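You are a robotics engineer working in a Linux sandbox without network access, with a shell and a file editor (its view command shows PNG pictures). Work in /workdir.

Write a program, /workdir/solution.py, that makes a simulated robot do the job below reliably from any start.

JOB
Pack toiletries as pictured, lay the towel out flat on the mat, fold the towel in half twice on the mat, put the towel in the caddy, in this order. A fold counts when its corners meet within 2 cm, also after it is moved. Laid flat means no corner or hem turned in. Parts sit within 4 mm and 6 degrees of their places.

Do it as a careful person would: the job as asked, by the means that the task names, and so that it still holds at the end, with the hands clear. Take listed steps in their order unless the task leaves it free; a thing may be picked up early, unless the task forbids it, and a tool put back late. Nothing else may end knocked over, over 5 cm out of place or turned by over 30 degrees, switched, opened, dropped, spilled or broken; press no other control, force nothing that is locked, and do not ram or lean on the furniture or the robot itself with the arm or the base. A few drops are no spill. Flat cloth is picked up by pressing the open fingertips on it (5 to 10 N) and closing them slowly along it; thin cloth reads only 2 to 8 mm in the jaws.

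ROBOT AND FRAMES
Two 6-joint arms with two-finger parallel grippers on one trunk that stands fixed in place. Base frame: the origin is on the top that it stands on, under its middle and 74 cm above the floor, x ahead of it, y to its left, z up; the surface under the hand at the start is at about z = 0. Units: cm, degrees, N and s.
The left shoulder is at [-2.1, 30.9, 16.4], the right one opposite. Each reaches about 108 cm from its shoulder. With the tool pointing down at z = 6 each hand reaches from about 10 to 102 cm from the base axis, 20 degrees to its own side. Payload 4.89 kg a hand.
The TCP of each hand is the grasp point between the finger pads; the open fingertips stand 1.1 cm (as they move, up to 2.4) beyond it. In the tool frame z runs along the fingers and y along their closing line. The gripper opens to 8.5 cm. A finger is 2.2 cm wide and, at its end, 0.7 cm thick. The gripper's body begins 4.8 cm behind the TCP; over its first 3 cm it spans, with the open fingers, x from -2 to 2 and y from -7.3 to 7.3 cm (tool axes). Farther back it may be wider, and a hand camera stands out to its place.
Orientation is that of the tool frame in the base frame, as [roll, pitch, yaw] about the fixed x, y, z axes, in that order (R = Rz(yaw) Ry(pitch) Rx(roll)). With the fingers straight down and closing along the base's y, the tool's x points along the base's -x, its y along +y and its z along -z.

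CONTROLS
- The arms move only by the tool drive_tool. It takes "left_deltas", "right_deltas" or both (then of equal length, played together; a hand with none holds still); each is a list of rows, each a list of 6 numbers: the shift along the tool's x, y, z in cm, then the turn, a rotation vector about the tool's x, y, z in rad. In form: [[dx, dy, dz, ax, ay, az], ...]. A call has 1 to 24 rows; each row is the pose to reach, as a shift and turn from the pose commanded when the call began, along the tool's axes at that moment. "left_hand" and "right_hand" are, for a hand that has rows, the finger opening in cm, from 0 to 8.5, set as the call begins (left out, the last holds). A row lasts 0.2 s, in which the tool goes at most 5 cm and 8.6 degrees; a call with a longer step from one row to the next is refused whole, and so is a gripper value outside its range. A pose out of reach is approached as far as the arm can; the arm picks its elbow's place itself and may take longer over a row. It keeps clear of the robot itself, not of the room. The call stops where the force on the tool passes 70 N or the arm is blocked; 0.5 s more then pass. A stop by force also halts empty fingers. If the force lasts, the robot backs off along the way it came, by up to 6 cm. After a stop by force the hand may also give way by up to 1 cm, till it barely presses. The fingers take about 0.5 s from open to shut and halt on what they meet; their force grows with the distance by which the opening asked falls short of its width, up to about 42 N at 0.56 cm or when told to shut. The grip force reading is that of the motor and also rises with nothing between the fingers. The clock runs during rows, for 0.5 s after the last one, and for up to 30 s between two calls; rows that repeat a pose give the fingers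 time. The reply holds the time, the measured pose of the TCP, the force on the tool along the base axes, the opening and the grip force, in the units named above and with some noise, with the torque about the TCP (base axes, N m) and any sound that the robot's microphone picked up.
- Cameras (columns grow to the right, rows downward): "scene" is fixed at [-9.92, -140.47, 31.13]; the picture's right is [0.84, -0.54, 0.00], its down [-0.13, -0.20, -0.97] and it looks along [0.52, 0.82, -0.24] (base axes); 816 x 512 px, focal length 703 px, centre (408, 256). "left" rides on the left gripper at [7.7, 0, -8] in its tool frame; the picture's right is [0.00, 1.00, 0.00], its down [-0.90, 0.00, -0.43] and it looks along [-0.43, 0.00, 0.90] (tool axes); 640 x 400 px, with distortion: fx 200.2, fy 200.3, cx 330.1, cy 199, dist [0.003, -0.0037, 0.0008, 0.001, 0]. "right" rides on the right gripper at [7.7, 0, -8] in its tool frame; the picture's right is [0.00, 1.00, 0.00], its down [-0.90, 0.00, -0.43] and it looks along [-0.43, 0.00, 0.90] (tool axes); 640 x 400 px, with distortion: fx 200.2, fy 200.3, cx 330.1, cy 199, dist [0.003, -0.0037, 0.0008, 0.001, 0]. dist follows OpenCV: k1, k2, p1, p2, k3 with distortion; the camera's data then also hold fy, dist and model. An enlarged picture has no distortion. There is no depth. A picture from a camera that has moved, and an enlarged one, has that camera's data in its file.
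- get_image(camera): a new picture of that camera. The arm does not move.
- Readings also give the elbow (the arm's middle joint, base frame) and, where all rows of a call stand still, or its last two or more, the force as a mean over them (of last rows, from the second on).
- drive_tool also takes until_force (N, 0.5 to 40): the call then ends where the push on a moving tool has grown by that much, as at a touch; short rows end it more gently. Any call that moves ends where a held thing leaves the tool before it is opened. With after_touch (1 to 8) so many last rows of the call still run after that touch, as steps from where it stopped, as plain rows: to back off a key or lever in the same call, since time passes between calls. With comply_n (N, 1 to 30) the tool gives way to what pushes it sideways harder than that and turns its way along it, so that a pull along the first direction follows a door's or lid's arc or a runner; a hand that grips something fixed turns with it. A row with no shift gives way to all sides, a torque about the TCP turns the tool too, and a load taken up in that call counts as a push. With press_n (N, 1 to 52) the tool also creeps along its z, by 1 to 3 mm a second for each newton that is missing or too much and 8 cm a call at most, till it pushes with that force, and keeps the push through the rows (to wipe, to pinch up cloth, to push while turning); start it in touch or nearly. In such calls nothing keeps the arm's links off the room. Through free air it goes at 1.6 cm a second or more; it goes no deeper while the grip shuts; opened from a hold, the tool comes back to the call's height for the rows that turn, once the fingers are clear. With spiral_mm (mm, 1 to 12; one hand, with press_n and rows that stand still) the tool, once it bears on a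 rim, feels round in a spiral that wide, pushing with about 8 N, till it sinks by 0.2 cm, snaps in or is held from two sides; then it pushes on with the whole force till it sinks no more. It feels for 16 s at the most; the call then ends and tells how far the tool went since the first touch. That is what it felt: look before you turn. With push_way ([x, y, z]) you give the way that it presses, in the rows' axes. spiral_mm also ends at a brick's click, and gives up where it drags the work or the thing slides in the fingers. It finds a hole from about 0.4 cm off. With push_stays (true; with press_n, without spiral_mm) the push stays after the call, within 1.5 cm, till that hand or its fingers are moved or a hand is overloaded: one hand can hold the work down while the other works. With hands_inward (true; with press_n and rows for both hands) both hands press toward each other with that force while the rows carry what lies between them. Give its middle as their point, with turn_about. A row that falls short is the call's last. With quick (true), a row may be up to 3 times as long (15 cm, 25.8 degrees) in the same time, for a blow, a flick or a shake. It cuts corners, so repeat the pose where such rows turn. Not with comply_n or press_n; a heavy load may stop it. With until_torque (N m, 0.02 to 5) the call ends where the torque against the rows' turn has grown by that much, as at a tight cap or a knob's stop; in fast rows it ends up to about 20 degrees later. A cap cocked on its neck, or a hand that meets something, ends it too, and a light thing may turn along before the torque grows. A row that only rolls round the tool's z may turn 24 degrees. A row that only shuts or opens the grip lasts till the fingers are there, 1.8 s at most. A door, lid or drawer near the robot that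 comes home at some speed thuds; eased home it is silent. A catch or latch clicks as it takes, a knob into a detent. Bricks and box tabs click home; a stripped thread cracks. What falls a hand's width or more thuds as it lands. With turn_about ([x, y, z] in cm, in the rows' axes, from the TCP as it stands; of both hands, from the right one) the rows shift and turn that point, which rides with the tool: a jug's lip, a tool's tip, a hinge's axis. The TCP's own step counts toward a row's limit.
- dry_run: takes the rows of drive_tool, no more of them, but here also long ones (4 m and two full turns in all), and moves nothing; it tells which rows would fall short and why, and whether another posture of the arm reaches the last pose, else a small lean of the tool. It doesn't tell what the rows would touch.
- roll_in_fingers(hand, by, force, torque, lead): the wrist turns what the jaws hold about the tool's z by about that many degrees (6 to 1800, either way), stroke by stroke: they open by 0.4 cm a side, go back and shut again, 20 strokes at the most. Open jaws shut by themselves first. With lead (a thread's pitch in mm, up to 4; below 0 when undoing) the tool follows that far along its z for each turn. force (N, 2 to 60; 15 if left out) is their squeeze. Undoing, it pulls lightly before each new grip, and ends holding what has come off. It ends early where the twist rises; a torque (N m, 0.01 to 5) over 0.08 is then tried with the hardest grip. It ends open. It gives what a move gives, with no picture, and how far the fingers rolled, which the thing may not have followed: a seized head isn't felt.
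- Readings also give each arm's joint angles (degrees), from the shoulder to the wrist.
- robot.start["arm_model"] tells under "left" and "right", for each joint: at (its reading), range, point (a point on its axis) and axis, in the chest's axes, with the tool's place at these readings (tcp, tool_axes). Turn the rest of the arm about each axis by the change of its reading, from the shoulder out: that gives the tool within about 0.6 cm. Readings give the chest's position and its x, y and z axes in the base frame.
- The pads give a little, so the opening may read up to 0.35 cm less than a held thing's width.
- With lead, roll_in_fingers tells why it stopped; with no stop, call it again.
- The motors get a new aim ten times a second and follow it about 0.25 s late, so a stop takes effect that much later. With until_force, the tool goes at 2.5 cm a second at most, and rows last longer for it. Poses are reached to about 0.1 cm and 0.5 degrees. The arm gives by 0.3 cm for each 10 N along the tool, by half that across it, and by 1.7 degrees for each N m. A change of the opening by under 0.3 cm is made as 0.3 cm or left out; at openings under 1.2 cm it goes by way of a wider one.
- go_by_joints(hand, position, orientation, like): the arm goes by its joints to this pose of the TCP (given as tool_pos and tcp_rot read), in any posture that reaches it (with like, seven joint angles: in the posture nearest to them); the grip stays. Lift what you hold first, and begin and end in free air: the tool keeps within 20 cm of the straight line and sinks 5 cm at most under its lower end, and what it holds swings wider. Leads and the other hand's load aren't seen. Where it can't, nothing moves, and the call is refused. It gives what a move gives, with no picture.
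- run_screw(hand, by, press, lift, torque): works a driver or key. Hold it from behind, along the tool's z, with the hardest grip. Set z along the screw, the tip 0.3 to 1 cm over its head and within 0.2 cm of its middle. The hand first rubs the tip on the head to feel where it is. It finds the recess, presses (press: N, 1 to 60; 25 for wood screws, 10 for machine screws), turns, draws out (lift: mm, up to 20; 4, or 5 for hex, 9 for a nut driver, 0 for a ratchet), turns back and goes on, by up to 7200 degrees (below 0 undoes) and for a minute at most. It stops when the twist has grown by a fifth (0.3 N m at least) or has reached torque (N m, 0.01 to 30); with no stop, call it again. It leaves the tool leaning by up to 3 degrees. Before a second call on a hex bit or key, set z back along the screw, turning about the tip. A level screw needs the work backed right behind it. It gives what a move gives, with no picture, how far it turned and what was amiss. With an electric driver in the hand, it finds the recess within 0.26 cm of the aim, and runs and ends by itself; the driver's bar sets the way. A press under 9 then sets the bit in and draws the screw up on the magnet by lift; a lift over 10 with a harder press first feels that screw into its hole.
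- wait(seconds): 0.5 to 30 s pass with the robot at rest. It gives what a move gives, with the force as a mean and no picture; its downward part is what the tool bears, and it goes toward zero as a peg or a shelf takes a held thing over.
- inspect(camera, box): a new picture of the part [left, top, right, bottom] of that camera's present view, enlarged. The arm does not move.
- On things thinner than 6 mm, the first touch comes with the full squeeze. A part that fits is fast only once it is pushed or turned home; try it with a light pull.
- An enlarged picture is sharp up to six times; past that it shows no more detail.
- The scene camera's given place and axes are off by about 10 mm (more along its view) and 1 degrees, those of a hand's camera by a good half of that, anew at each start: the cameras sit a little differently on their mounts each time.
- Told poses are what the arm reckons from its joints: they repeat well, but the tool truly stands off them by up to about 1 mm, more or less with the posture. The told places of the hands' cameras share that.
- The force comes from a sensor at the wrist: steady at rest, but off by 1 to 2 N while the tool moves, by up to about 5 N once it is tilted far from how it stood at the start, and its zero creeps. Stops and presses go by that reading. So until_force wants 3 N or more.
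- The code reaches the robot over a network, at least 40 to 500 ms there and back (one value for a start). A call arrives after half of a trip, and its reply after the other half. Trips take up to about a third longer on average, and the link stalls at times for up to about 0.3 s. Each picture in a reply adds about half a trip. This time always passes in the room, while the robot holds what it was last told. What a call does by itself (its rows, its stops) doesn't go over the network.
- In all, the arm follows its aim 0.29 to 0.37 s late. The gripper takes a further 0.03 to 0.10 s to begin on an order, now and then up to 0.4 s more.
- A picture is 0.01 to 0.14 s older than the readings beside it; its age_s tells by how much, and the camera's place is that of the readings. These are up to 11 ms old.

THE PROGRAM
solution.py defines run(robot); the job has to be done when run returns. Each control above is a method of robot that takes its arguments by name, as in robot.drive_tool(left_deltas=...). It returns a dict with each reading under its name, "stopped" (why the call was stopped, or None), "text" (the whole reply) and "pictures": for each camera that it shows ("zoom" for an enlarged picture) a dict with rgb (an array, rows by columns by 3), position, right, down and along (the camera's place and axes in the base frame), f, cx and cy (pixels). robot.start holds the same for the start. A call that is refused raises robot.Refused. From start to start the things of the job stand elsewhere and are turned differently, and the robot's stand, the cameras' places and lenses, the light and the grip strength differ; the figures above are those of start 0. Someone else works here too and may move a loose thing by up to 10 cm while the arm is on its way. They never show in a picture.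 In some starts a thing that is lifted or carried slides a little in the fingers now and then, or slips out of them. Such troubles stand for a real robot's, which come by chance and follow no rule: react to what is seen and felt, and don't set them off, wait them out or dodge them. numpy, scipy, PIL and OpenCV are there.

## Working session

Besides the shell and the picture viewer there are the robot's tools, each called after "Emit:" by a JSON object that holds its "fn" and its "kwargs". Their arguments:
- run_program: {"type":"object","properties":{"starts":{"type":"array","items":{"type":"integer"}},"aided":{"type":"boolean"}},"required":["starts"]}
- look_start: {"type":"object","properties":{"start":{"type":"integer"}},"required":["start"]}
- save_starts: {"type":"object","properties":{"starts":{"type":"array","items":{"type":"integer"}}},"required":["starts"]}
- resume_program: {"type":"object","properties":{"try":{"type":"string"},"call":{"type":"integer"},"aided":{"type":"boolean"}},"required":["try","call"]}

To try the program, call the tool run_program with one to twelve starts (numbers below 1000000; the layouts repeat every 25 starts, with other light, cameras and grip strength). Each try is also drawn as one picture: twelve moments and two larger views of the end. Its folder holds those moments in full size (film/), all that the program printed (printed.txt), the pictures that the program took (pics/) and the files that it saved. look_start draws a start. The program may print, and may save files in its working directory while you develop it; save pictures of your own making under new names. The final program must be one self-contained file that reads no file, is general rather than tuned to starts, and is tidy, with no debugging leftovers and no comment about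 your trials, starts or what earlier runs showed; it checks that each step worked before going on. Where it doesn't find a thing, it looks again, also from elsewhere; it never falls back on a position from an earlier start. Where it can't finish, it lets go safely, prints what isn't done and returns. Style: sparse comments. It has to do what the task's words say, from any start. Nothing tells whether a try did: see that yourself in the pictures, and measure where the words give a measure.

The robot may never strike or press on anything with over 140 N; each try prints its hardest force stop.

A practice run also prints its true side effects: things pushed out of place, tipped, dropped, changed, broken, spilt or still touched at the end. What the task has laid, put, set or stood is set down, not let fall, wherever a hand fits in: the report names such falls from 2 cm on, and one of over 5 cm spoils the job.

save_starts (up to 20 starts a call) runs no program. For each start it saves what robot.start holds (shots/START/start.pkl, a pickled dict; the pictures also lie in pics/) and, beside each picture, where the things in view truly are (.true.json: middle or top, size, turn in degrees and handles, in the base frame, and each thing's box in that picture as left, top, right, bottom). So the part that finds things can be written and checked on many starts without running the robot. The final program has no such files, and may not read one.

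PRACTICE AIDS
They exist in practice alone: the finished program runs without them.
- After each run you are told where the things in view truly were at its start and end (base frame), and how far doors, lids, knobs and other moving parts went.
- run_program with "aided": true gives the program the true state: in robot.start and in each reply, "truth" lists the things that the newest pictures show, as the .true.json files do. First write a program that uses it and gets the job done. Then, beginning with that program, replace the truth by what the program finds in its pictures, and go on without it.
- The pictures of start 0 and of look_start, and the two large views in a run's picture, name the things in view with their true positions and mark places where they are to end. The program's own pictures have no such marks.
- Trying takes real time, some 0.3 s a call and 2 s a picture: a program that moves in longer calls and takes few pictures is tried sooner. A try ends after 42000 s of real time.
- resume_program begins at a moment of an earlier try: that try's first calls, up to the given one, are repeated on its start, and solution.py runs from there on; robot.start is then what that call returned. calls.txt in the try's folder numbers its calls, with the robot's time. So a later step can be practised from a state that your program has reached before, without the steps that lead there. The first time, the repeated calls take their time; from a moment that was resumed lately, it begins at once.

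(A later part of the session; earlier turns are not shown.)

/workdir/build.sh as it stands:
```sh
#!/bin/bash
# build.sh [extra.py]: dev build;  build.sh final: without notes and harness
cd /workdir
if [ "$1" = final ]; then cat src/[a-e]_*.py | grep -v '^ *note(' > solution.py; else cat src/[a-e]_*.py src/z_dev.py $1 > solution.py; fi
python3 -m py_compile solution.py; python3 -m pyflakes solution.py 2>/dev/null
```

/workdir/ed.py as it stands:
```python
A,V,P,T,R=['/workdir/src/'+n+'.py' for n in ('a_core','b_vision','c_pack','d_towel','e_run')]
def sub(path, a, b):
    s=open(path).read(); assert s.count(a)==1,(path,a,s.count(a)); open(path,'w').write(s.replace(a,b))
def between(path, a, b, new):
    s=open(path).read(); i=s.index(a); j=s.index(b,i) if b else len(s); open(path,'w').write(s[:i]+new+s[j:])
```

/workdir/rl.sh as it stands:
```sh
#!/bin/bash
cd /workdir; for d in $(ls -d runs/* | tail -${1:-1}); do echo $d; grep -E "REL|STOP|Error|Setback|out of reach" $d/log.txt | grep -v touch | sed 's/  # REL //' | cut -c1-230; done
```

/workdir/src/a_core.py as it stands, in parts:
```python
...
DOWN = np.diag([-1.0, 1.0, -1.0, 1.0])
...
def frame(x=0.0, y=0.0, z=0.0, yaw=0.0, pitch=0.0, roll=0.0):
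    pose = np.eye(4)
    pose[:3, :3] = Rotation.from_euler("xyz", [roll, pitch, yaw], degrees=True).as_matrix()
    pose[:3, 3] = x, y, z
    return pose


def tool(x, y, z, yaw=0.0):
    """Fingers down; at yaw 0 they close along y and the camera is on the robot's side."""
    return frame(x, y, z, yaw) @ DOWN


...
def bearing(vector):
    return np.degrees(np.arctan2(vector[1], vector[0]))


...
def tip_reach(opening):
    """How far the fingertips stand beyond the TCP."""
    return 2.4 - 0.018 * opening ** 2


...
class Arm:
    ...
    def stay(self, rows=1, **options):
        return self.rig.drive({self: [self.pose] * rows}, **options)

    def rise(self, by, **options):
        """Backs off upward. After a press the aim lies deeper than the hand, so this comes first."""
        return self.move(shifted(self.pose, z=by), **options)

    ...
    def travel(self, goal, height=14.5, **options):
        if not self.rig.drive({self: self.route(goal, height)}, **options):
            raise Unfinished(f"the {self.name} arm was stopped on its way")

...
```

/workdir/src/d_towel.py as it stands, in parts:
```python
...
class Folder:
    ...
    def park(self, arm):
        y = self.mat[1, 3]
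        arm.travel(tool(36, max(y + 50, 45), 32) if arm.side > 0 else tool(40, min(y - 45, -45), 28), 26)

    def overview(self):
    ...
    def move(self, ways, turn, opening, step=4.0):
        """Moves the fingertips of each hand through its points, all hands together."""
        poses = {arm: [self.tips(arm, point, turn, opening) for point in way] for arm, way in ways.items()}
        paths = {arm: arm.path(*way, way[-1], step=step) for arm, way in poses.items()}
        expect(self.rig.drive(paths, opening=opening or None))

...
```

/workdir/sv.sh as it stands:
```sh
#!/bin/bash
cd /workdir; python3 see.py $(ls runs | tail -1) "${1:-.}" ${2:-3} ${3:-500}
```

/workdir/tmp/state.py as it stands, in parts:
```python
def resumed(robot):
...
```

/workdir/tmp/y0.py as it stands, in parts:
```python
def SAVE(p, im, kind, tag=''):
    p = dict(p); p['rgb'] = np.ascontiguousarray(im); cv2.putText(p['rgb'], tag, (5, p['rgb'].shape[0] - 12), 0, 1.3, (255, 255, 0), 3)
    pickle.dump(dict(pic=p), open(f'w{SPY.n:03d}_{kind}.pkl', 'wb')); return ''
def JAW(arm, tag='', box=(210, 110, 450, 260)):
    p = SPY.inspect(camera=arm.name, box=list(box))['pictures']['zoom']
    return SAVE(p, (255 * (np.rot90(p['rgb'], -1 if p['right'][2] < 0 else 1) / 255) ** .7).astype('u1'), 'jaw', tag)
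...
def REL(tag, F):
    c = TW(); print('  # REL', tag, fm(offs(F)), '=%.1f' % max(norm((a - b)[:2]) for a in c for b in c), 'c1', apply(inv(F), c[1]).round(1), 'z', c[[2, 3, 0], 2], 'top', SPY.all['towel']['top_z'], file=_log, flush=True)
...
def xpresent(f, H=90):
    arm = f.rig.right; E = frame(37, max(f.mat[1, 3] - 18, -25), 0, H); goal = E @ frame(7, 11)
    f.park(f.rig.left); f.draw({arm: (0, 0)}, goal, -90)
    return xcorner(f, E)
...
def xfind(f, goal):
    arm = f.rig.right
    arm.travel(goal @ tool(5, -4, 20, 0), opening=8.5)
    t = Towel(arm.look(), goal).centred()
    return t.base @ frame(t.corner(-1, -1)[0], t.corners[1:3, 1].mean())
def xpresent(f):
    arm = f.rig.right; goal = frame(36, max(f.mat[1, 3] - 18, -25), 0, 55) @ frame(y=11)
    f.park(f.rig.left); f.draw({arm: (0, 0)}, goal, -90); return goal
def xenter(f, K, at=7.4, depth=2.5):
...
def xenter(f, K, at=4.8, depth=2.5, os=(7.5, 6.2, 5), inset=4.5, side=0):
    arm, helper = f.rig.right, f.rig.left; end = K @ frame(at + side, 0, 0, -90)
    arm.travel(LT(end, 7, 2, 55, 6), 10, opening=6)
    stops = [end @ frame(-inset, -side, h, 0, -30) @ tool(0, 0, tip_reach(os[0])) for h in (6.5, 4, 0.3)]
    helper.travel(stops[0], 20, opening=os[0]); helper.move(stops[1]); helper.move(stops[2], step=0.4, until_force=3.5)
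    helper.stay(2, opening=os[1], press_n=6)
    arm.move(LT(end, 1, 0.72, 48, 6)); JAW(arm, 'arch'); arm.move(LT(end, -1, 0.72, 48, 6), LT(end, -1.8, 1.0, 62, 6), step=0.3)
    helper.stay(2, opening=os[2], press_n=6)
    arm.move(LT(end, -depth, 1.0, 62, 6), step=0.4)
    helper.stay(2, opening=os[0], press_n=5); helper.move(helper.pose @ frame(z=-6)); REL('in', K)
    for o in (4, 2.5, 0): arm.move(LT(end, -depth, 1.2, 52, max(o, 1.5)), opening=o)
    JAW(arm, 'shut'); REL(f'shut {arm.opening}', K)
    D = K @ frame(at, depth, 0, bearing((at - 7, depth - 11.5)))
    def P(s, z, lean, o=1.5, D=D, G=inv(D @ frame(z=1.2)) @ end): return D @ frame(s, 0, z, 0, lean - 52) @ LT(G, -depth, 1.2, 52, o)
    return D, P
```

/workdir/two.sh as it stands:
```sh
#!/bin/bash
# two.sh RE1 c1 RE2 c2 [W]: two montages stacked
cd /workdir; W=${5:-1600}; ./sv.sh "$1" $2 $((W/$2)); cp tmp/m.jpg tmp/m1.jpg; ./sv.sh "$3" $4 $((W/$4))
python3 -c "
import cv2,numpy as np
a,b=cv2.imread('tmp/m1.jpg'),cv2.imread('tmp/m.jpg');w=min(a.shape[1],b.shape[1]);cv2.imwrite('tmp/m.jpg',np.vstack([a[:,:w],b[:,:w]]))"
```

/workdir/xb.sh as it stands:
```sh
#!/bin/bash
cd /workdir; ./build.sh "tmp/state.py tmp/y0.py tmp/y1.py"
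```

View /workdir/tmp/m.jpg

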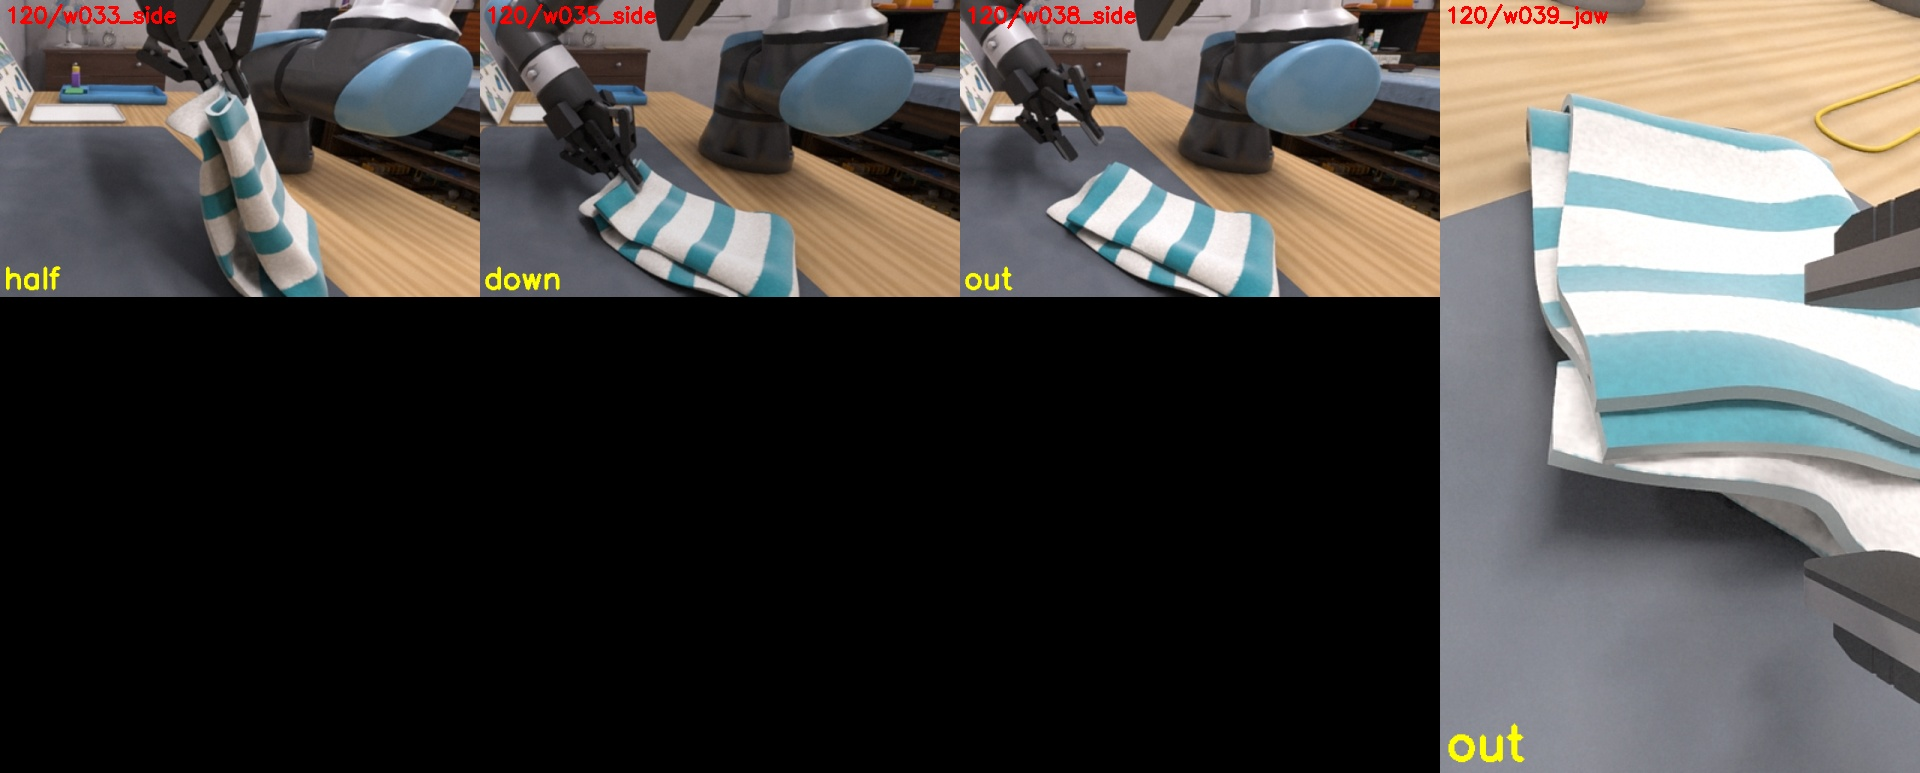

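```bash
cd /workdir && cat >> tmp/y0.py <<'E'
def LOW(f, K, tag='', which=(0, 1)):
    arm = f.rig.right
    for k in which:
        at, yaw = (((6, 0), -90), ((0, 7), -150))[k]
        pose = K @ frame(*at, 0, yaw) @ frame(7, 0, 3.5, 0, 62) @ tool(0, 0, 1.1, 90) @ frame(-4)
        arm.travel(pose, 9, opening=8.5)
        p = SPY.inspect(camera='right', box=[130, 0, 530, 250])['pictures']['zoom']; im = np.rot90(p['rgb'], 1); h = im.shape[0]
        SAVE(p, im[int(h * .3):int(h * .62)], 'low', tag)
def xpat(f, K, x, y, yaw, o0, o1, n=5):
    arm = f.rig.right; P = lambda z: K @ tool(x, y, z + tip_reach(o0), yaw)
    arm.travel(P(8), 9, opening=o0); arm.move(P(0.3), step=0.4, until_force=3.5)
    arm.stay(3, opening=o1, press_n=n); arm.rise(6)
E
cat > tmp/y1.py <<'E'
def dev_run(robot):
    f = resumed(robot); arm, helper = f.rig.right, f.rig.left; f.overview(); goal = xpresent(f)
    K = xfind(f, goal); REL('before', K); LOW(f, K, 'before')
    D, P = xenter(f, K); f.park(helper)
    arm.move(P(-3.5, 10, 42), step=2); JAW(arm, 'up')
    arm.move(P(-12, 26, 15), step=2); REL('hang', K)
    arm.move(P(-17, 24, 15), P(-17, 21, 15), P(-8, 15.5, 30), step=1.2); JAW(arm, 'half')
    arm.move(P(-2.2, 8.5, 40), step=1.2); JAW(arm, '8.5')
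    arm.move(P(0, 2.6, 42), step=1.2); JAW(arm, 'down'); REL('down', K)
    arm.move(P(0, 2.6, 42, 4.5), opening=4.5); JAW(arm, 'open'); REL('open', K); arm.move(P(6, 5.5, 42, 4.5), step=0.6); JAW(arm, 'out'); REL('out', K)
    LOW(f, K, 'out')
    xpat(f, K, 3, 4, 0, 3, 3); REL('pat', K); LOW(f, K, 'pat')
E
./xb.sh
```

```text
(no output)
```

Emit:
{"fn": "resume_program", "kwargs": {"try": "060_start120", "call": 186, "aided": true}}

```text
start 120: the program crashed; ended at 410 s after 12 calls; force stops 1, the hardest at 70 N; side effects: none; picture: runs/081_start120/film.png
truly, at the start (base frame, cm): caddy middle [26.9, -92.2, 1.6], turned -95.0 degrees; soap dish middle [31.5, -68.5, 1.3], turned -90.0 degrees; pink soap middle [40.0, -68.5, 1.6], turned -85.0 degrees; travel shampoo middle [46.0, -76.6, 5.1], turned 0.0 degrees; soap dish lid middle [48.3, -68.5, 1.5], turned -90.0 degrees; shampoo cap middle [35.0, -76.6, 1.3], turned 90.0 degrees; towel middle [32.4, -21.6, 0.4], its own corners [[18.9, 1.6, 0.6], [17.9, -42.5, 0.4], [45.4, -44.2, 0.4], [46.3, -0.2, 0.3]], 100% lying open; mat top [38.5, -33.0, 0.2], turned -90.0 degrees; caddy top [22.2, -91.8, 0.4], turned -95.0 degrees; mosquito trap middle [47.0, 4.5, 6.8], turned -90.0 degrees; emergency lantern middle [47.3, 16.4, 7.5], turned -90.0 degrees; green lead middle [32.0, 13.8, 0.2]; white toiletry tray middle [40.0, -71.0, 0.6], turned -90.0 degrees; yellow lead middle [22.5, 10.3, 0.2]; wifi router middle [48.1, 27.8, 7.3], turned -90.0 degrees
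truly, at the end (base frame, cm): caddy middle [26.8, -92.3, 1.6], turned -95.0 degrees; travel shampoo middle [38.9, -99.2, 5.1], turned -95.0 degrees; soap dish lid middle [39.8, -89.6, 2.6], turned -96.0 degrees; shampoo cap middle [38.9, -99.2, 9.5], turned 85.0 degrees; towel middle [26.7, -18.7, 1.3], its own corners [[30.7, -29.4, 2.2], [31.1, -29.8, 0.4], [31.3, -30.4, 1.0], [31.8, -29.9, 1.6]], 28% lying open; mat top [38.5, -33.0, 0.2], turned -90.0 degrees; caddy top [22.2, -91.9, 0.4], turned -95.0 degrees; mosquito trap middle [47.0, 4.5, 6.8], turned -90.0 degrees; charging chart middle [63.9, 39.0, 18.7], turned -90.0 degrees; battery pack middle [47.1, 61.2, 6.9], turned -90.0 degrees; wifi router middle [48.1, 27.8, 7.3], turned -90.0 degrees; green small plug middle [34.2, 28.5, 0.5], turned 0.0 degrees; green wide plug middle [29.8, 28.7, 0.5], turned 0.0 degrees; yellow small plug middle [24.7, 24.2, 0.6], turned 0.0 degrees; emergency lantern middle [47.3, 16.4, 7.5], turned -90.0 degrees; yellow wide plug middle [20.3, 24.2, 0.5], turned 0.0 degrees
Traceback (most recent call last):
  File "solution.py", line 1300, in run
    try: (globals().get('dev_run') or _plain_run)(SPY)
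         ~~~~~~~~~~~~~~~~~~~~~~~~~~~~~~~~~~~~~~~~^^^^^
  File "solution.py", line 1405, in dev_run
    K = xfind(f, goal); REL('before', K); LOW(f, K, 'before')
                                          ~~~^^^^^^^^^^^^^^^^
  File "solution.py", line 1396, in LOW
    arm.travel(pose, 9, opening=8.5)
    ~~~~~~~~~~^^^^^^^^^^^^^^^^^^^^^^
  File "solution.py", line 218, in travel
    raise Unfinished(f"the {self.name} arm was stopped on its way")
<run_path>.Unfinished: the right arm was stopped on its way
```

```bash
cd /workdir && ./rl.sh; ./two.sh jaw 8 "low" 2 1600
```

```text
runs/081_start120
before (0.1 0.6)(-0.4 -0.5)(0.3 -0.6) =1.2 c1 [-0.2  0.9  0.4] z [1.  1.6 2.2] top 3.3
12 LOW r t=409.7 p=[44.41, -26.68, 5.02] r=[117.6, 0.0, -125.1] F=[-2.4, 0.4, 2.4] o=8.51 g=0.1 {'right_hand': 8.5} STOP row 13 (right hand): the force on the tool passed its limit at 70 N (the readings are from after the stop); t
    K = xfind(f, goal); REL('before', K); LOW(f, K, 'before')Traceback (most recent call last):
  File "/workdir/see.py", line 5, in <module>
    cv2.imwrite('tmp/m.jpg',mont([pickle.load(open(f,'rb'))['pic']['rgb'][...,::-1] for f in fs],int(sys.argv[3]) if len(sys.argv)>3 else 4,int(sys.argv[4]) if len(sys.argv)>4 else 480,[f.split('start')[1][:-4] for f in fs])); print(len(fs))
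                            ~~~~^^^^^^^^^^^^^^^^^^^^^^^^^^^^^^^^^^^^^^^^^^^^^^^^^^^^^^^^^^^^^^^^^^^^^^^^^^^^^^^^^^^^^^^^^^^^^^^^^^^^^^^^^^^^^^^^^^^^^^^^^^^^^^^^^^^^^^^^^^^^^^^^^^^^^^^^^^^^^^^^^^^^^^^^^^^^^^^^^^^^^^^^^^^^^^^^
  File "/workdir/mont.py", line 10, in mont
    h=max(i.shape[0] for i in out);W=max(i.shape[1] for i in out)
ValueError: max() iterable argument is empty
Traceback (most recent call last):
  File "/workdir/see.py", line 5, in <module>
    cv2.imwrite('tmp/m.jpg',mont([pickle.load(open(f,'rb'))['pic']['rgb'][...,::-1] for f in fs],int(sys.argv[3]) if len(sys.argv)>3 else 4,int(sys.argv[4]) if len(sys.argv)>4 else 480,[f.split('start')[1][:-4] for f in fs])); print(len(fs))
                            ~~~~^^^^^^^^^^^^^^^^^^^^^^^^^^^^^^^^^^^^^^^^^^^^^^^^^^^^^^^^^^^^^^^^^^^^^^^^^^^^^^^^^^^^^^^^^^^^^^^^^^^^^^^^^^^^^^^^^^^^^^^^^^^^^^^^^^^^^^^^^^^^^^^^^^^^^^^^^^^^^^^^^^^^^^^^^^^^^^^^^^^^^^^^^^^^^^^^
  File "/workdir/mont.py", line 10, in mont
    h=max(i.shape[0] for i in out);W=max(i.shape[1] for i in out)
ValueError: max() iterable argument is empty
```

View /workdir/tmp/m.jpg

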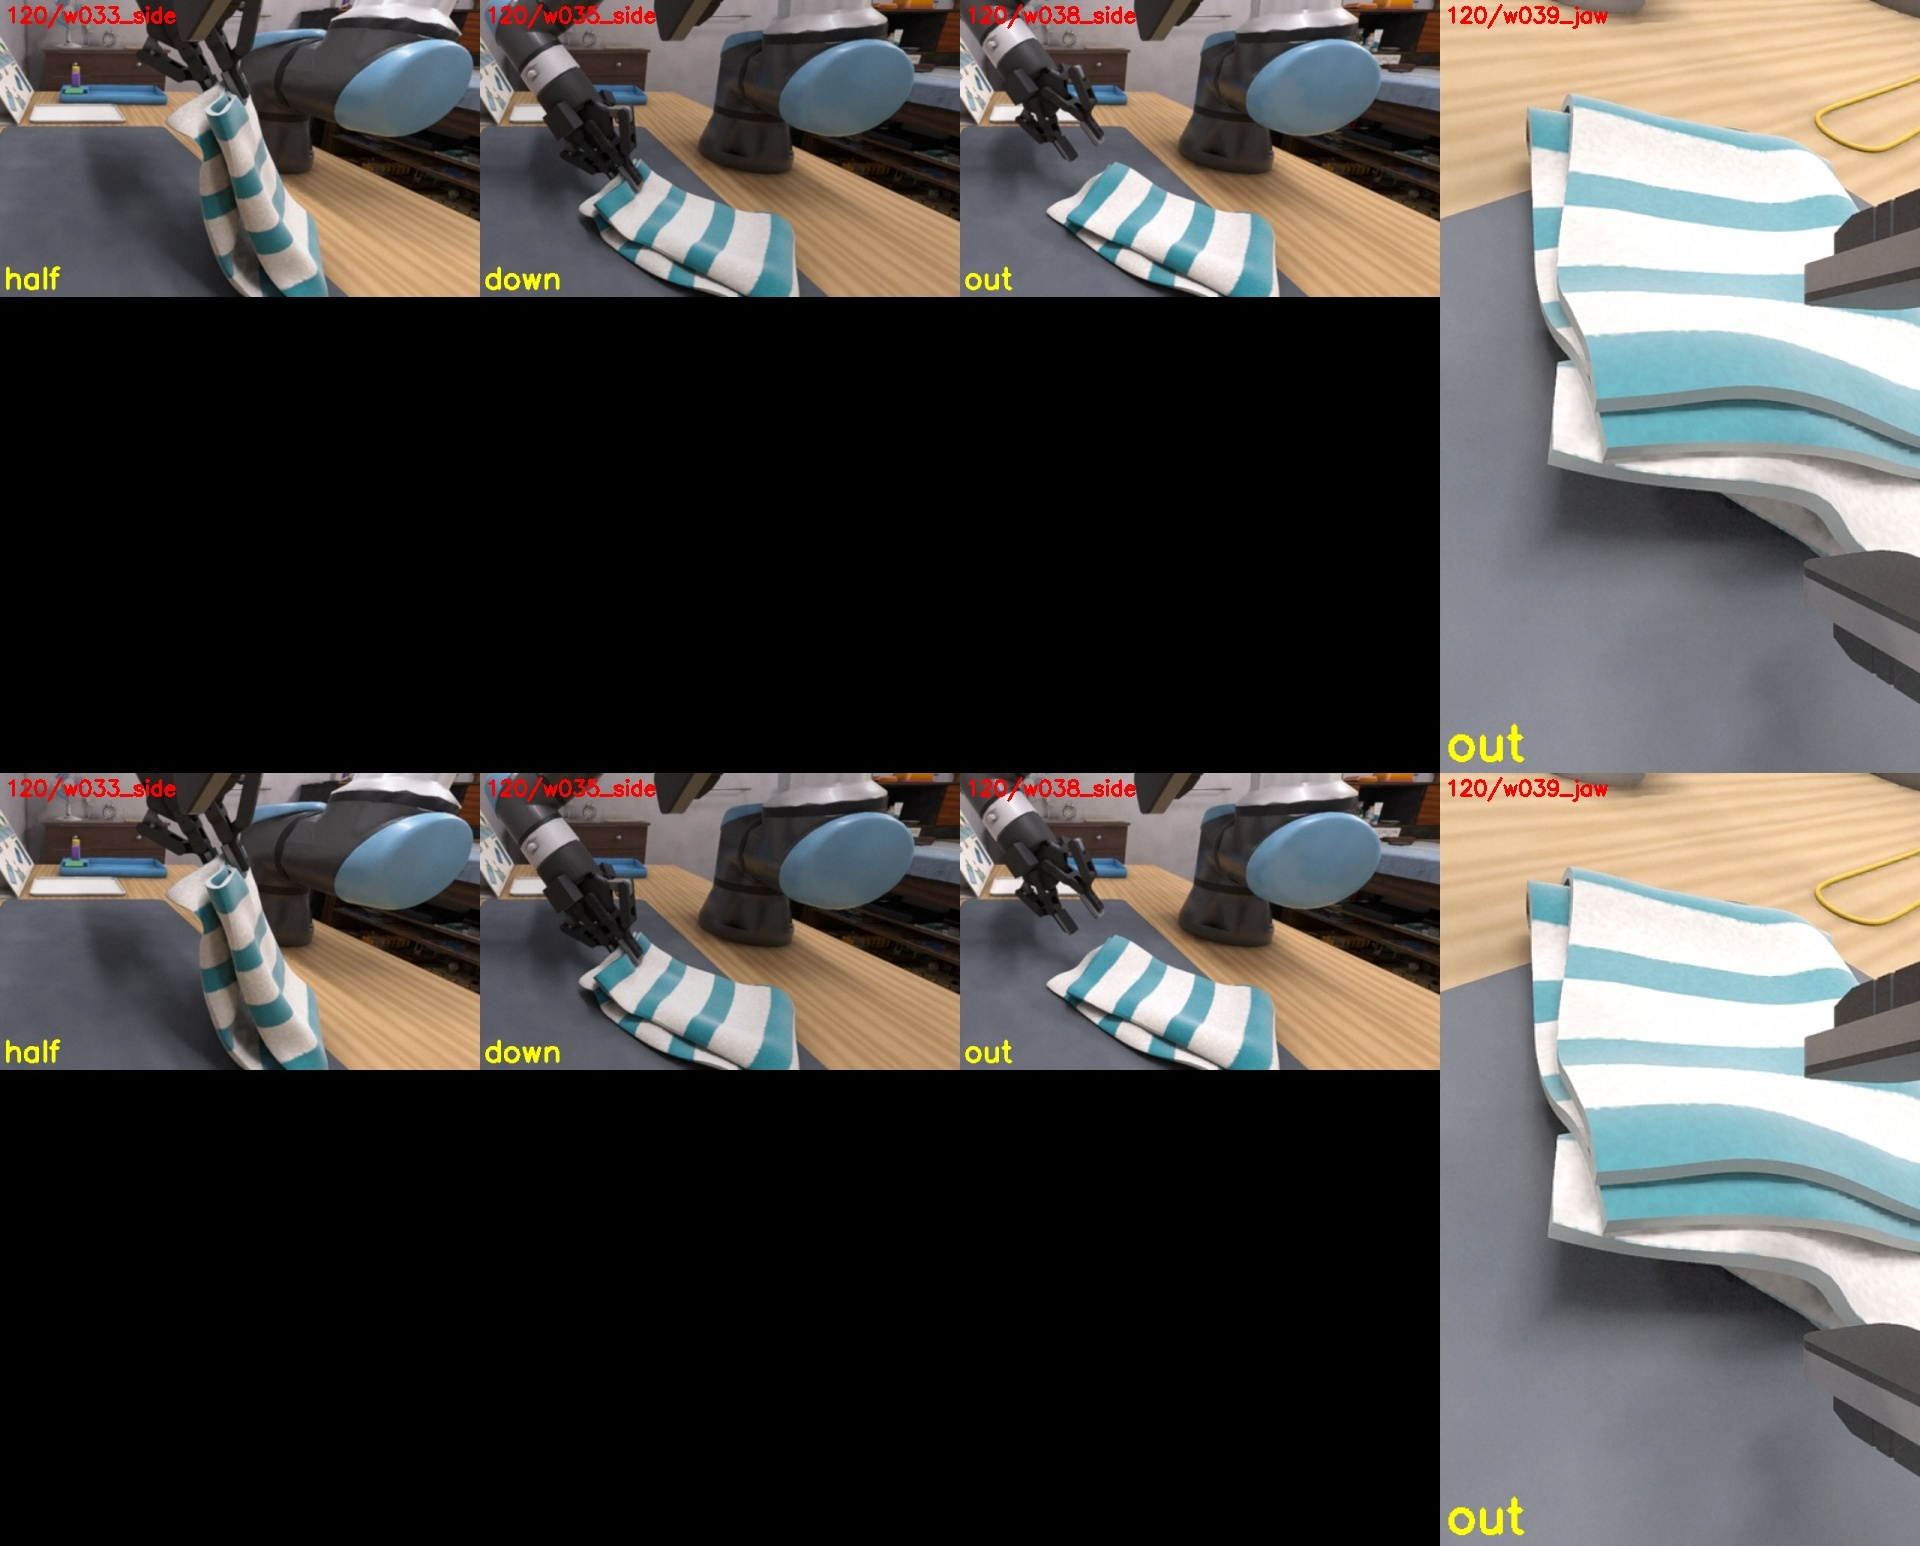

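```bash
cd /workdir
sed -i 's/frame(7, 0, 3.5, 0, 62)/frame(7, 0, 5.8, 0, 62)/' tmp/y0.py; sed -i 's#^cd /workdir; W#cd /workdir; rm -f tmp/m.jpg tmp/m1.jpg; exec 2>/dev/null; W#' two.sh; ./xb.sh
```

```text
(no output)
```

Emit:
{"fn": "resume_program", "kwargs": {"try": "060_start120", "call": 186, "aided": true}}

```text
start 120: the program crashed; ended at 413 s after 14 calls; force stops 0; side effects: none; picture: runs/082_start120/film.png
truly, at the start (base frame, cm): caddy middle [26.9, -92.2, 1.6], turned -95.0 degrees; soap dish middle [31.5, -68.5, 1.3], turned -90.0 degrees; pink soap middle [40.0, -68.5, 1.6], turned -85.0 degrees; travel shampoo middle [46.0, -76.6, 5.1], turned 0.0 degrees; soap dish lid middle [48.3, -68.5, 1.5], turned -90.0 degrees; shampoo cap middle [35.0, -76.6, 1.3], turned 90.0 degrees; towel middle [32.4, -21.6, 0.4], its own corners [[18.9, 1.6, 0.6], [17.9, -42.5, 0.4], [45.4, -44.2, 0.4], [46.3, -0.2, 0.3]], 100% lying open; mat top [38.5, -33.0, 0.2], turned -90.0 degrees; caddy top [22.2, -91.8, 0.4], turned -95.0 degrees; mosquito trap middle [47.0, 4.5, 6.8], turned -90.0 degrees; emergency lantern middle [47.3, 16.4, 7.5], turned -90.0 degrees; green lead middle [32.0, 13.8, 0.2]; white toiletry tray middle [40.0, -71.0, 0.6], turned -90.0 degrees; yellow lead middle [22.5, 10.3, 0.2]; wifi router middle [48.1, 27.8, 7.3], turned -90.0 degrees
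truly, at the end (base frame, cm): caddy middle [26.8, -92.3, 1.6], turned -95.0 degrees; travel shampoo middle [38.9, -99.2, 5.1], turned -95.0 degrees; soap dish lid middle [39.8, -89.6, 2.6], turned -96.0 degrees; shampoo cap middle [38.9, -99.2, 9.5], turned 85.0 degrees; towel middle [26.8, -18.6, 1.3], its own corners [[30.7, -29.3, 2.2], [31.1, -29.8, 0.4], [31.3, -30.4, 1.0], [31.8, -29.9, 1.6]], 28% lying open; mat top [38.5, -33.0, 0.2], turned -90.0 degrees; caddy top [22.2, -91.9, 0.4], turned -95.0 degrees; charging chart middle [63.9, 39.0, 18.7], turned -90.0 degrees; battery pack middle [47.1, 61.2, 6.9], turned -90.0 degrees; wifi router middle [48.1, 27.8, 7.3], turned -90.0 degrees; green small plug middle [34.2, 28.5, 0.5], turned 0.0 degrees; green wide plug middle [29.8, 28.7, 0.5], turned 0.0 degrees; yellow small plug middle [24.7, 24.2, 0.6], turned 0.0 degrees; white toiletry tray middle [40.0, -71.0, 0.6], turned -90.0 degrees; emergency lantern middle [47.3, 16.4, 7.5], turned -90.0 degrees; yellow wide plug middle [20.3, 24.2, 0.5], turned 0.0 degrees
Traceback (most recent call last):
  File "solution.py", line 1300, in run
    try: (globals().get('dev_run') or _plain_run)(SPY)
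         ~~~~~~~~~~~~~~~~~~~~~~~~~~~~~~~~~~~~~~~~^^^^^
  File "solution.py", line 1405, in dev_run
    K = xfind(f, goal); REL('before', K); LOW(f, K, 'before')
                                          ~~~^^^^^^^^^^^^^^^^
  File "solution.py", line 1396, in LOW
    arm.travel(pose, 9, opening=8.5)
    ~~~~~~~~~~^^^^^^^^^^^^^^^^^^^^^^
  File "solution.py", line 218, in travel
    raise Unfinished(f"the {self.name} arm was stopped on its way")
<run_path>.Unfinished: the right arm was stopped on its way
```

```bash
cd /workdir && ./rl.sh; ./two.sh jaw 6 "low" 2 1300
```

```text
runs/082_start120
before (0.2 0.6)(-0.4 -0.5)(0.3 -0.6) =1.3 c1 [-0.3  1.   0.4] z [1.  1.6 2.2] top 3.3
14 LOW r t=412.6 p=[31.17, -33.46, 9.04] r=[118.2, 0.0, -178.9] F=[-1.5, 1.9, 2.0] o=8.51 g=0.0 {'right_hand': 8.5}  ["right hand out of reach, approached as far as the arm can: row 10 (row 10: the arm would meet the robot's body;
    K = xfind(f, goal); REL('before', K); LOW(f, K, 'before')
1
```

View /workdir/tmp/m.jpg

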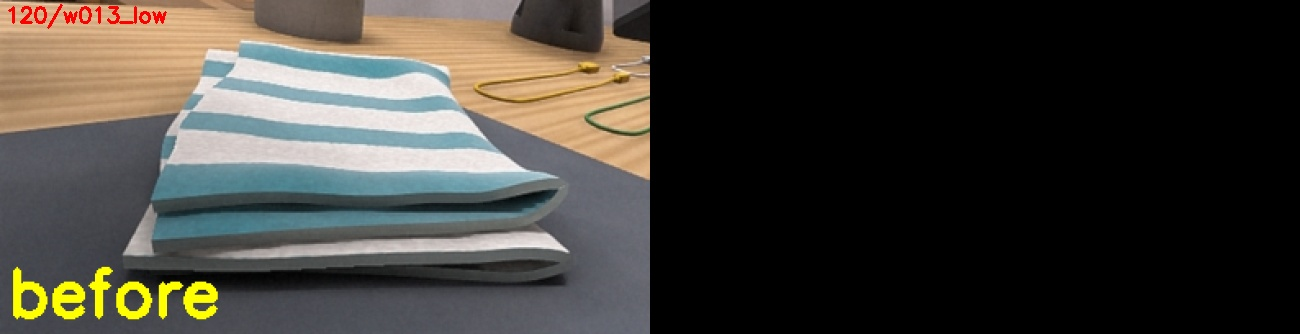

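```bash
cd /workdir && sed -i 's/((0, 7), -150))\[k\]/((1, 4), -128))[k]/; s/        arm.travel(pose, 9, opening=8.5)/        f.rig.drive({arm: arm.route(pose, 9)}, opening=8.5)/' tmp/y0.py; sed -i "s/; LOW(f, K, 'before')//" tmp/y1.py; ./xb.sh
```

```text
(no output)
```

Emit:
{"fn": "resume_program", "kwargs": {"try": "060_start120", "call": 186, "aided": true}}

```text
start 120: the program ran to its end; ended at 479 s after 53 calls; force stops 0; side effects: none; picture: runs/083_start120/film.png
truly, at the start (base frame, cm): caddy middle [26.9, -92.2, 1.6], turned -95.0 degrees; soap dish middle [31.5, -68.5, 1.3], turned -90.0 degrees; pink soap middle [40.0, -68.5, 1.6], turned -85.0 degrees; travel shampoo middle [46.0, -76.6, 5.1], turned 0.0 degrees; soap dish lid middle [48.3, -68.5, 1.5], turned -90.0 degrees; shampoo cap middle [35.0, -76.6, 1.3], turned 90.0 degrees; towel middle [32.4, -21.6, 0.4], its own corners [[18.9, 1.6, 0.6], [17.9, -42.5, 0.4], [45.4, -44.2, 0.4], [46.3, -0.2, 0.3]], 100% lying open; mat top [38.5, -33.0, 0.2], turned -90.0 degrees; caddy top [22.2, -91.8, 0.4], turned -95.0 degrees; mosquito trap middle [47.0, 4.5, 6.8], turned -90.0 degrees; emergency lantern middle [47.3, 16.4, 7.5], turned -90.0 degrees; green lead middle [32.0, 13.8, 0.2]; white toiletry tray middle [40.0, -71.0, 0.6], turned -90.0 degrees; yellow lead middle [22.5, 10.3, 0.2]; wifi router middle [48.1, 27.8, 7.3], turned -90.0 degrees
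truly, at the end (base frame, cm): caddy middle [26.8, -92.3, 1.6], turned -95.0 degrees; travel shampoo middle [38.9, -99.2, 5.1], turned -95.0 degrees; soap dish lid middle [39.8, -89.6, 2.6], turned -96.0 degrees; shampoo cap middle [38.9, -99.2, 9.5], turned 85.0 degrees; towel middle [28.3, -18.8, 1.7], its own corners [[31.1, -29.4, 3.3], [31.8, -28.8, 1.3], [31.3, -30.3, 1.9], [32.0, -29.7, 2.7]], 26% lying open; mat top [38.5, -33.0, 0.2], turned -90.0 degrees; caddy top [22.2, -91.9, 0.4], turned -95.0 degrees; charging chart middle [63.9, 39.0, 18.7], turned -90.0 degrees; battery pack middle [47.1, 61.2, 6.9], turned -90.0 degrees; wifi router middle [48.1, 27.8, 7.3], turned -90.0 degrees; green small plug middle [34.2, 28.5, 0.5], turned 0.0 degrees; green wide plug middle [29.8, 28.7, 0.5], turned 0.0 degrees; white toiletry tray middle [40.0, -71.0, 0.6], turned -90.0 degrees; yellow small plug middle [24.7, 24.2, 0.6], turned 0.0 degrees; mosquito trap middle [47.0, 4.5, 6.8], turned -90.0 degrees; emergency lantern middle [47.3, 16.4, 7.5], turned -90.0 degrees
```

```bash
cd /workdir && ./rl.sh; ./two.sh jaw 8 "low" 2 1500
```

```text
runs/083_start120
before (0.2 0.6)(-0.4 -0.5)(0.3 -0.6) =1.3 c1 [-0.4  1.   0.4] z [1.  1.6 2.2] top 3.3
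in (-0.3 0.5)(-0.8 -0.6)(-0.1 -0.7) =1.3 c1 [0.3 1.5 0.6] z [1.1 1.8 2.3] top 3.9
shut 0.96 (-0.4 0.6)(-1.2 -0.5)(-0.5 -0.5) =1.4 c1 [0.3 1.3 0.9] z [2.  3.3 3.9] top 3.9
hang (-0.7 3.7)(-1.7 1.7)(-0.9 2.3) =3.8 c1 [ 4.  12.1 27.1] z [28.6 29.4 29.3] top 29.4
down (-1.3 2.0)(-2.0 0.3)(-1.4 0.8) =2.4 c1 [1.2 0.7 2.2] z [3.5 4.8 5.3] top 5.3
open (-1.1 0.8)(-1.7 -0.2)(-0.9 -0.1) =1.7 c1 [1.2 0.8 1.9] z [2.8 3.7 4.1] top 5.5
out (-0.9 0.4)(-1.7 -0.4)(-0.8 -0.6) =1.7 c1 [1.  1.  1.5] z [2.6 3.5 4. ] top 5.1
pat (-0.9 0.2)(-1.5 -0.5)(-0.6 -0.7) =1.6 c1 [0.8 1.  1.3] z [1.9 2.7 3.3] top 4.7
8
4
```

View /workdir/tmp/m.jpg

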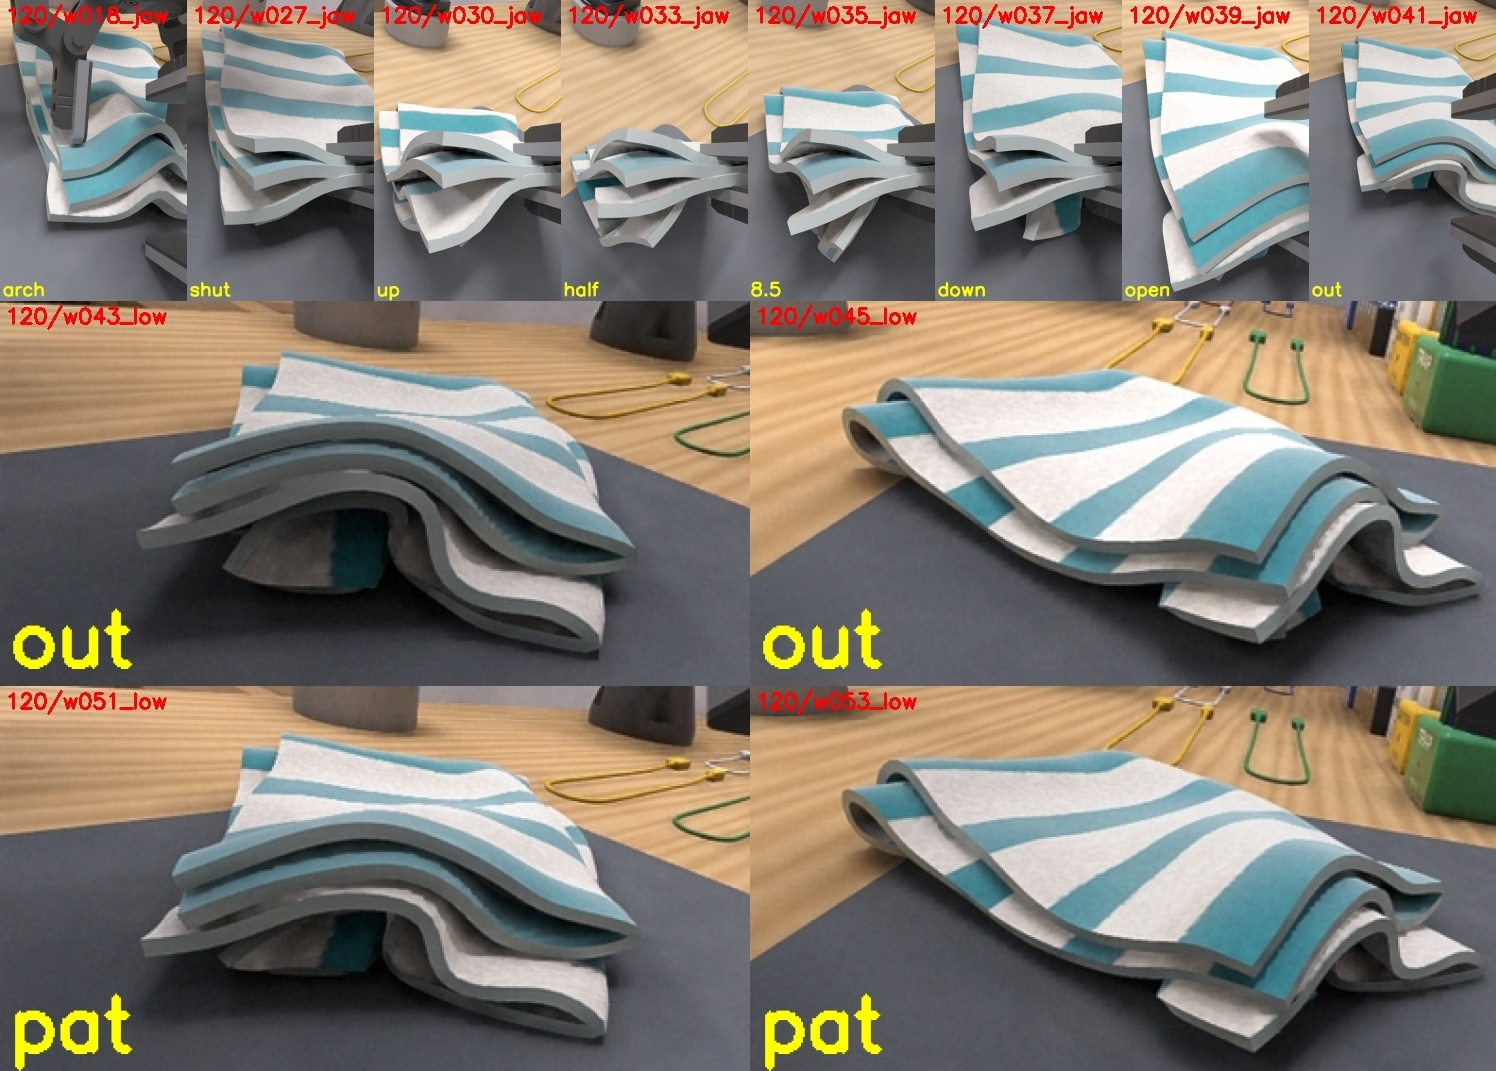

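```bash
cd /workdir
python3 - <<'E'
from ed import *
sub('tmp/y0.py',"    return D, P\n","""    D2 = K @ frame(14 - at, depth, 0, bearing((7 - at, depth - 11.5)))
    f.U = lambda s, z, lean, o=1.5, y=0, D2=D2: D2 @ frame(s, y, z, 0, lean) @ frame(-o, yaw=180) @ P(0, 0, 0, o, np.eye(4))
    return D, P
""")
E
cat > tmp/y1.py <<'E'
def dev_run(robot):
    f = resumed(robot); arm, helper = f.rig.right, f.rig.left; f.overview(); goal = xpresent(f)
    K = xfind(f, goal); REL('before', K)
    D, P = xenter(f, K, depth=2.8); f.park(helper)
    arm.move(P(-3.5, 10, 42), P(-12, 26, 10), step=2)
    P = f.U; K0 = K; K = K @ frame(14) @ np.diag([-1., 1, 1, 1])
    arm.move(P(-17, 25, 5)); JAW(arm, 'hang'); REL('hang', K)
    arm.move(P(-17, 21, 10), P(-8, 15.5, 30), step=1.2); JAW(arm, 'half')
    arm.move(P(-2.2, 8.5, 40), step=1.2); JAW(arm, '8.5')
    arm.move(P(0, 2.6, 42), step=1.2); JAW(arm, 'down'); REL('down', K)
    arm.move(P(0, 2.6, 42, 4.5), opening=4.5); JAW(arm, 'open'); REL('open', K); arm.move(P(6, 5.5, 42, 4.5), step=0.6); JAW(arm, 'out'); REL('out', K)
    arm.rise(8); xfind(f, goal); LOW(f, K0, 'out', (0,))
E
./xb.sh
```

```text
(no output)
```

Emit:
{"fn": "resume_program", "kwargs": {"try": "060_start120", "call": 186, "aided": true}}

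```text
start 120: the program ran to its end; ended at 473 s after 47 calls; force stops 0; side effects: none; picture: runs/084_start120/film.png
truly, at the start (base frame, cm): caddy middle [26.9, -92.2, 1.6], turned -95.0 degrees; soap dish middle [31.5, -68.5, 1.3], turned -90.0 degrees; pink soap middle [40.0, -68.5, 1.6], turned -85.0 degrees; travel shampoo middle [46.0, -76.6, 5.1], turned 0.0 degrees; soap dish lid middle [48.3, -68.5, 1.5], turned -90.0 degrees; shampoo cap middle [35.0, -76.6, 1.3], turned 90.0 degrees; towel middle [32.4, -21.6, 0.4], its own corners [[18.9, 1.6, 0.6], [17.9, -42.5, 0.4], [45.4, -44.2, 0.4], [46.3, -0.2, 0.3]], 100% lying open; mat top [38.5, -33.0, 0.2], turned -90.0 degrees; caddy top [22.2, -91.8, 0.4], turned -95.0 degrees; mosquito trap middle [47.0, 4.5, 6.8], turned -90.0 degrees; emergency lantern middle [47.3, 16.4, 7.5], turned -90.0 degrees; green lead middle [32.0, 13.8, 0.2]; white toiletry tray middle [40.0, -71.0, 0.6], turned -90.0 degrees; yellow lead middle [22.5, 10.3, 0.2]; wifi router middle [48.1, 27.8, 7.3], turned -90.0 degrees
truly, at the end (base frame, cm): caddy middle [26.8, -92.3, 1.6], turned -95.0 degrees; travel shampoo middle [38.9, -99.2, 5.1], turned -95.0 degrees; soap dish lid middle [39.8, -89.6, 2.6], turned -96.0 degrees; shampoo cap middle [38.9, -99.2, 9.5], turned 85.0 degrees; towel middle [29.3, -19.1, 1.5], its own corners [[42.5, -18.8, 0.7], [38.9, -18.2, 2.2], [40.7, -19.2, 1.6], [41.8, -20.0, 1.1]], 28% lying open; mat top [38.5, -33.0, 0.2], turned -90.0 degrees; caddy top [22.2, -91.9, 0.4], turned -95.0 degrees; mosquito trap middle [47.0, 4.5, 6.8], turned -90.0 degrees; charging chart middle [63.9, 39.0, 18.7], turned -90.0 degrees; battery pack middle [47.1,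 61.2, 6.9], turned -90.0 degrees; wifi router middle [48.1, 27.8, 7.3], turned -90.0 degrees; green small plug middle [34.2, 28.5, 0.5], turned 0.0 degrees; green wide plug middle [29.8, 28.7, 0.5], turned 0.0 degrees; yellow small plug middle [24.7, 24.2, 0.6], turned 0.0 degrees; emergency lantern middle [47.3, 16.4, 7.5], turned -90.0 degrees; yellow wide plug middle [20.3, 24.2, 0.5], turned 0.0 degrees
```

```bash
cd /workdir && ./rl.sh; ./two.sh jaw 8 "low|w0[3-9].*xfind" 2 1500
```

```text
runs/084_start120
before (0.0 0.6)(-0.4 -0.4)(0.3 -0.5) =1.2 c1 [0.2 0.7 0.4] z [1.  1.6 2.2] top 3.3
in (-0.6 0.5)(-1.3 -0.8)(-0.3 -0.7) =1.5 c1 [1.  1.1 0.4] z [1.5 2.2 2.9] top 4.1
shut 0.96 (-0.6 1.0)(-1.6 -0.3)(-0.5 -0.1) =1.7 c1 [1.  0.7 0.4] z [2.7 3.9 4.2] top 4.2
hang (-1.2 -3.8)(-1.4 -0.6)(-0.8 -1.9) =4.0 c1 [ 6.7 23.4 27.3] z [28.6 29.  28.3] top 29.0
down (-1.3 -2.7)(-1.2 -0.5)(-0.6 -1.8) =3.0 c1 [2.1 4.3 6.8] z [7.6 6.9 5.5] top 7.6
open (-3.3 -8.2)(-3.6 -8.0)(-2.7 -8.6) =9.0 c1 [3.5 9.5 7.6] z [6.8 7.  5.3] top 7.6
out (-1.6 -3.3)(-0.2 -2.0)(-0.2 -3.4) =3.6 c1 [-0.2  1.   2.2] z [1.6 1.1 0.7] top 3.8
8
2
```

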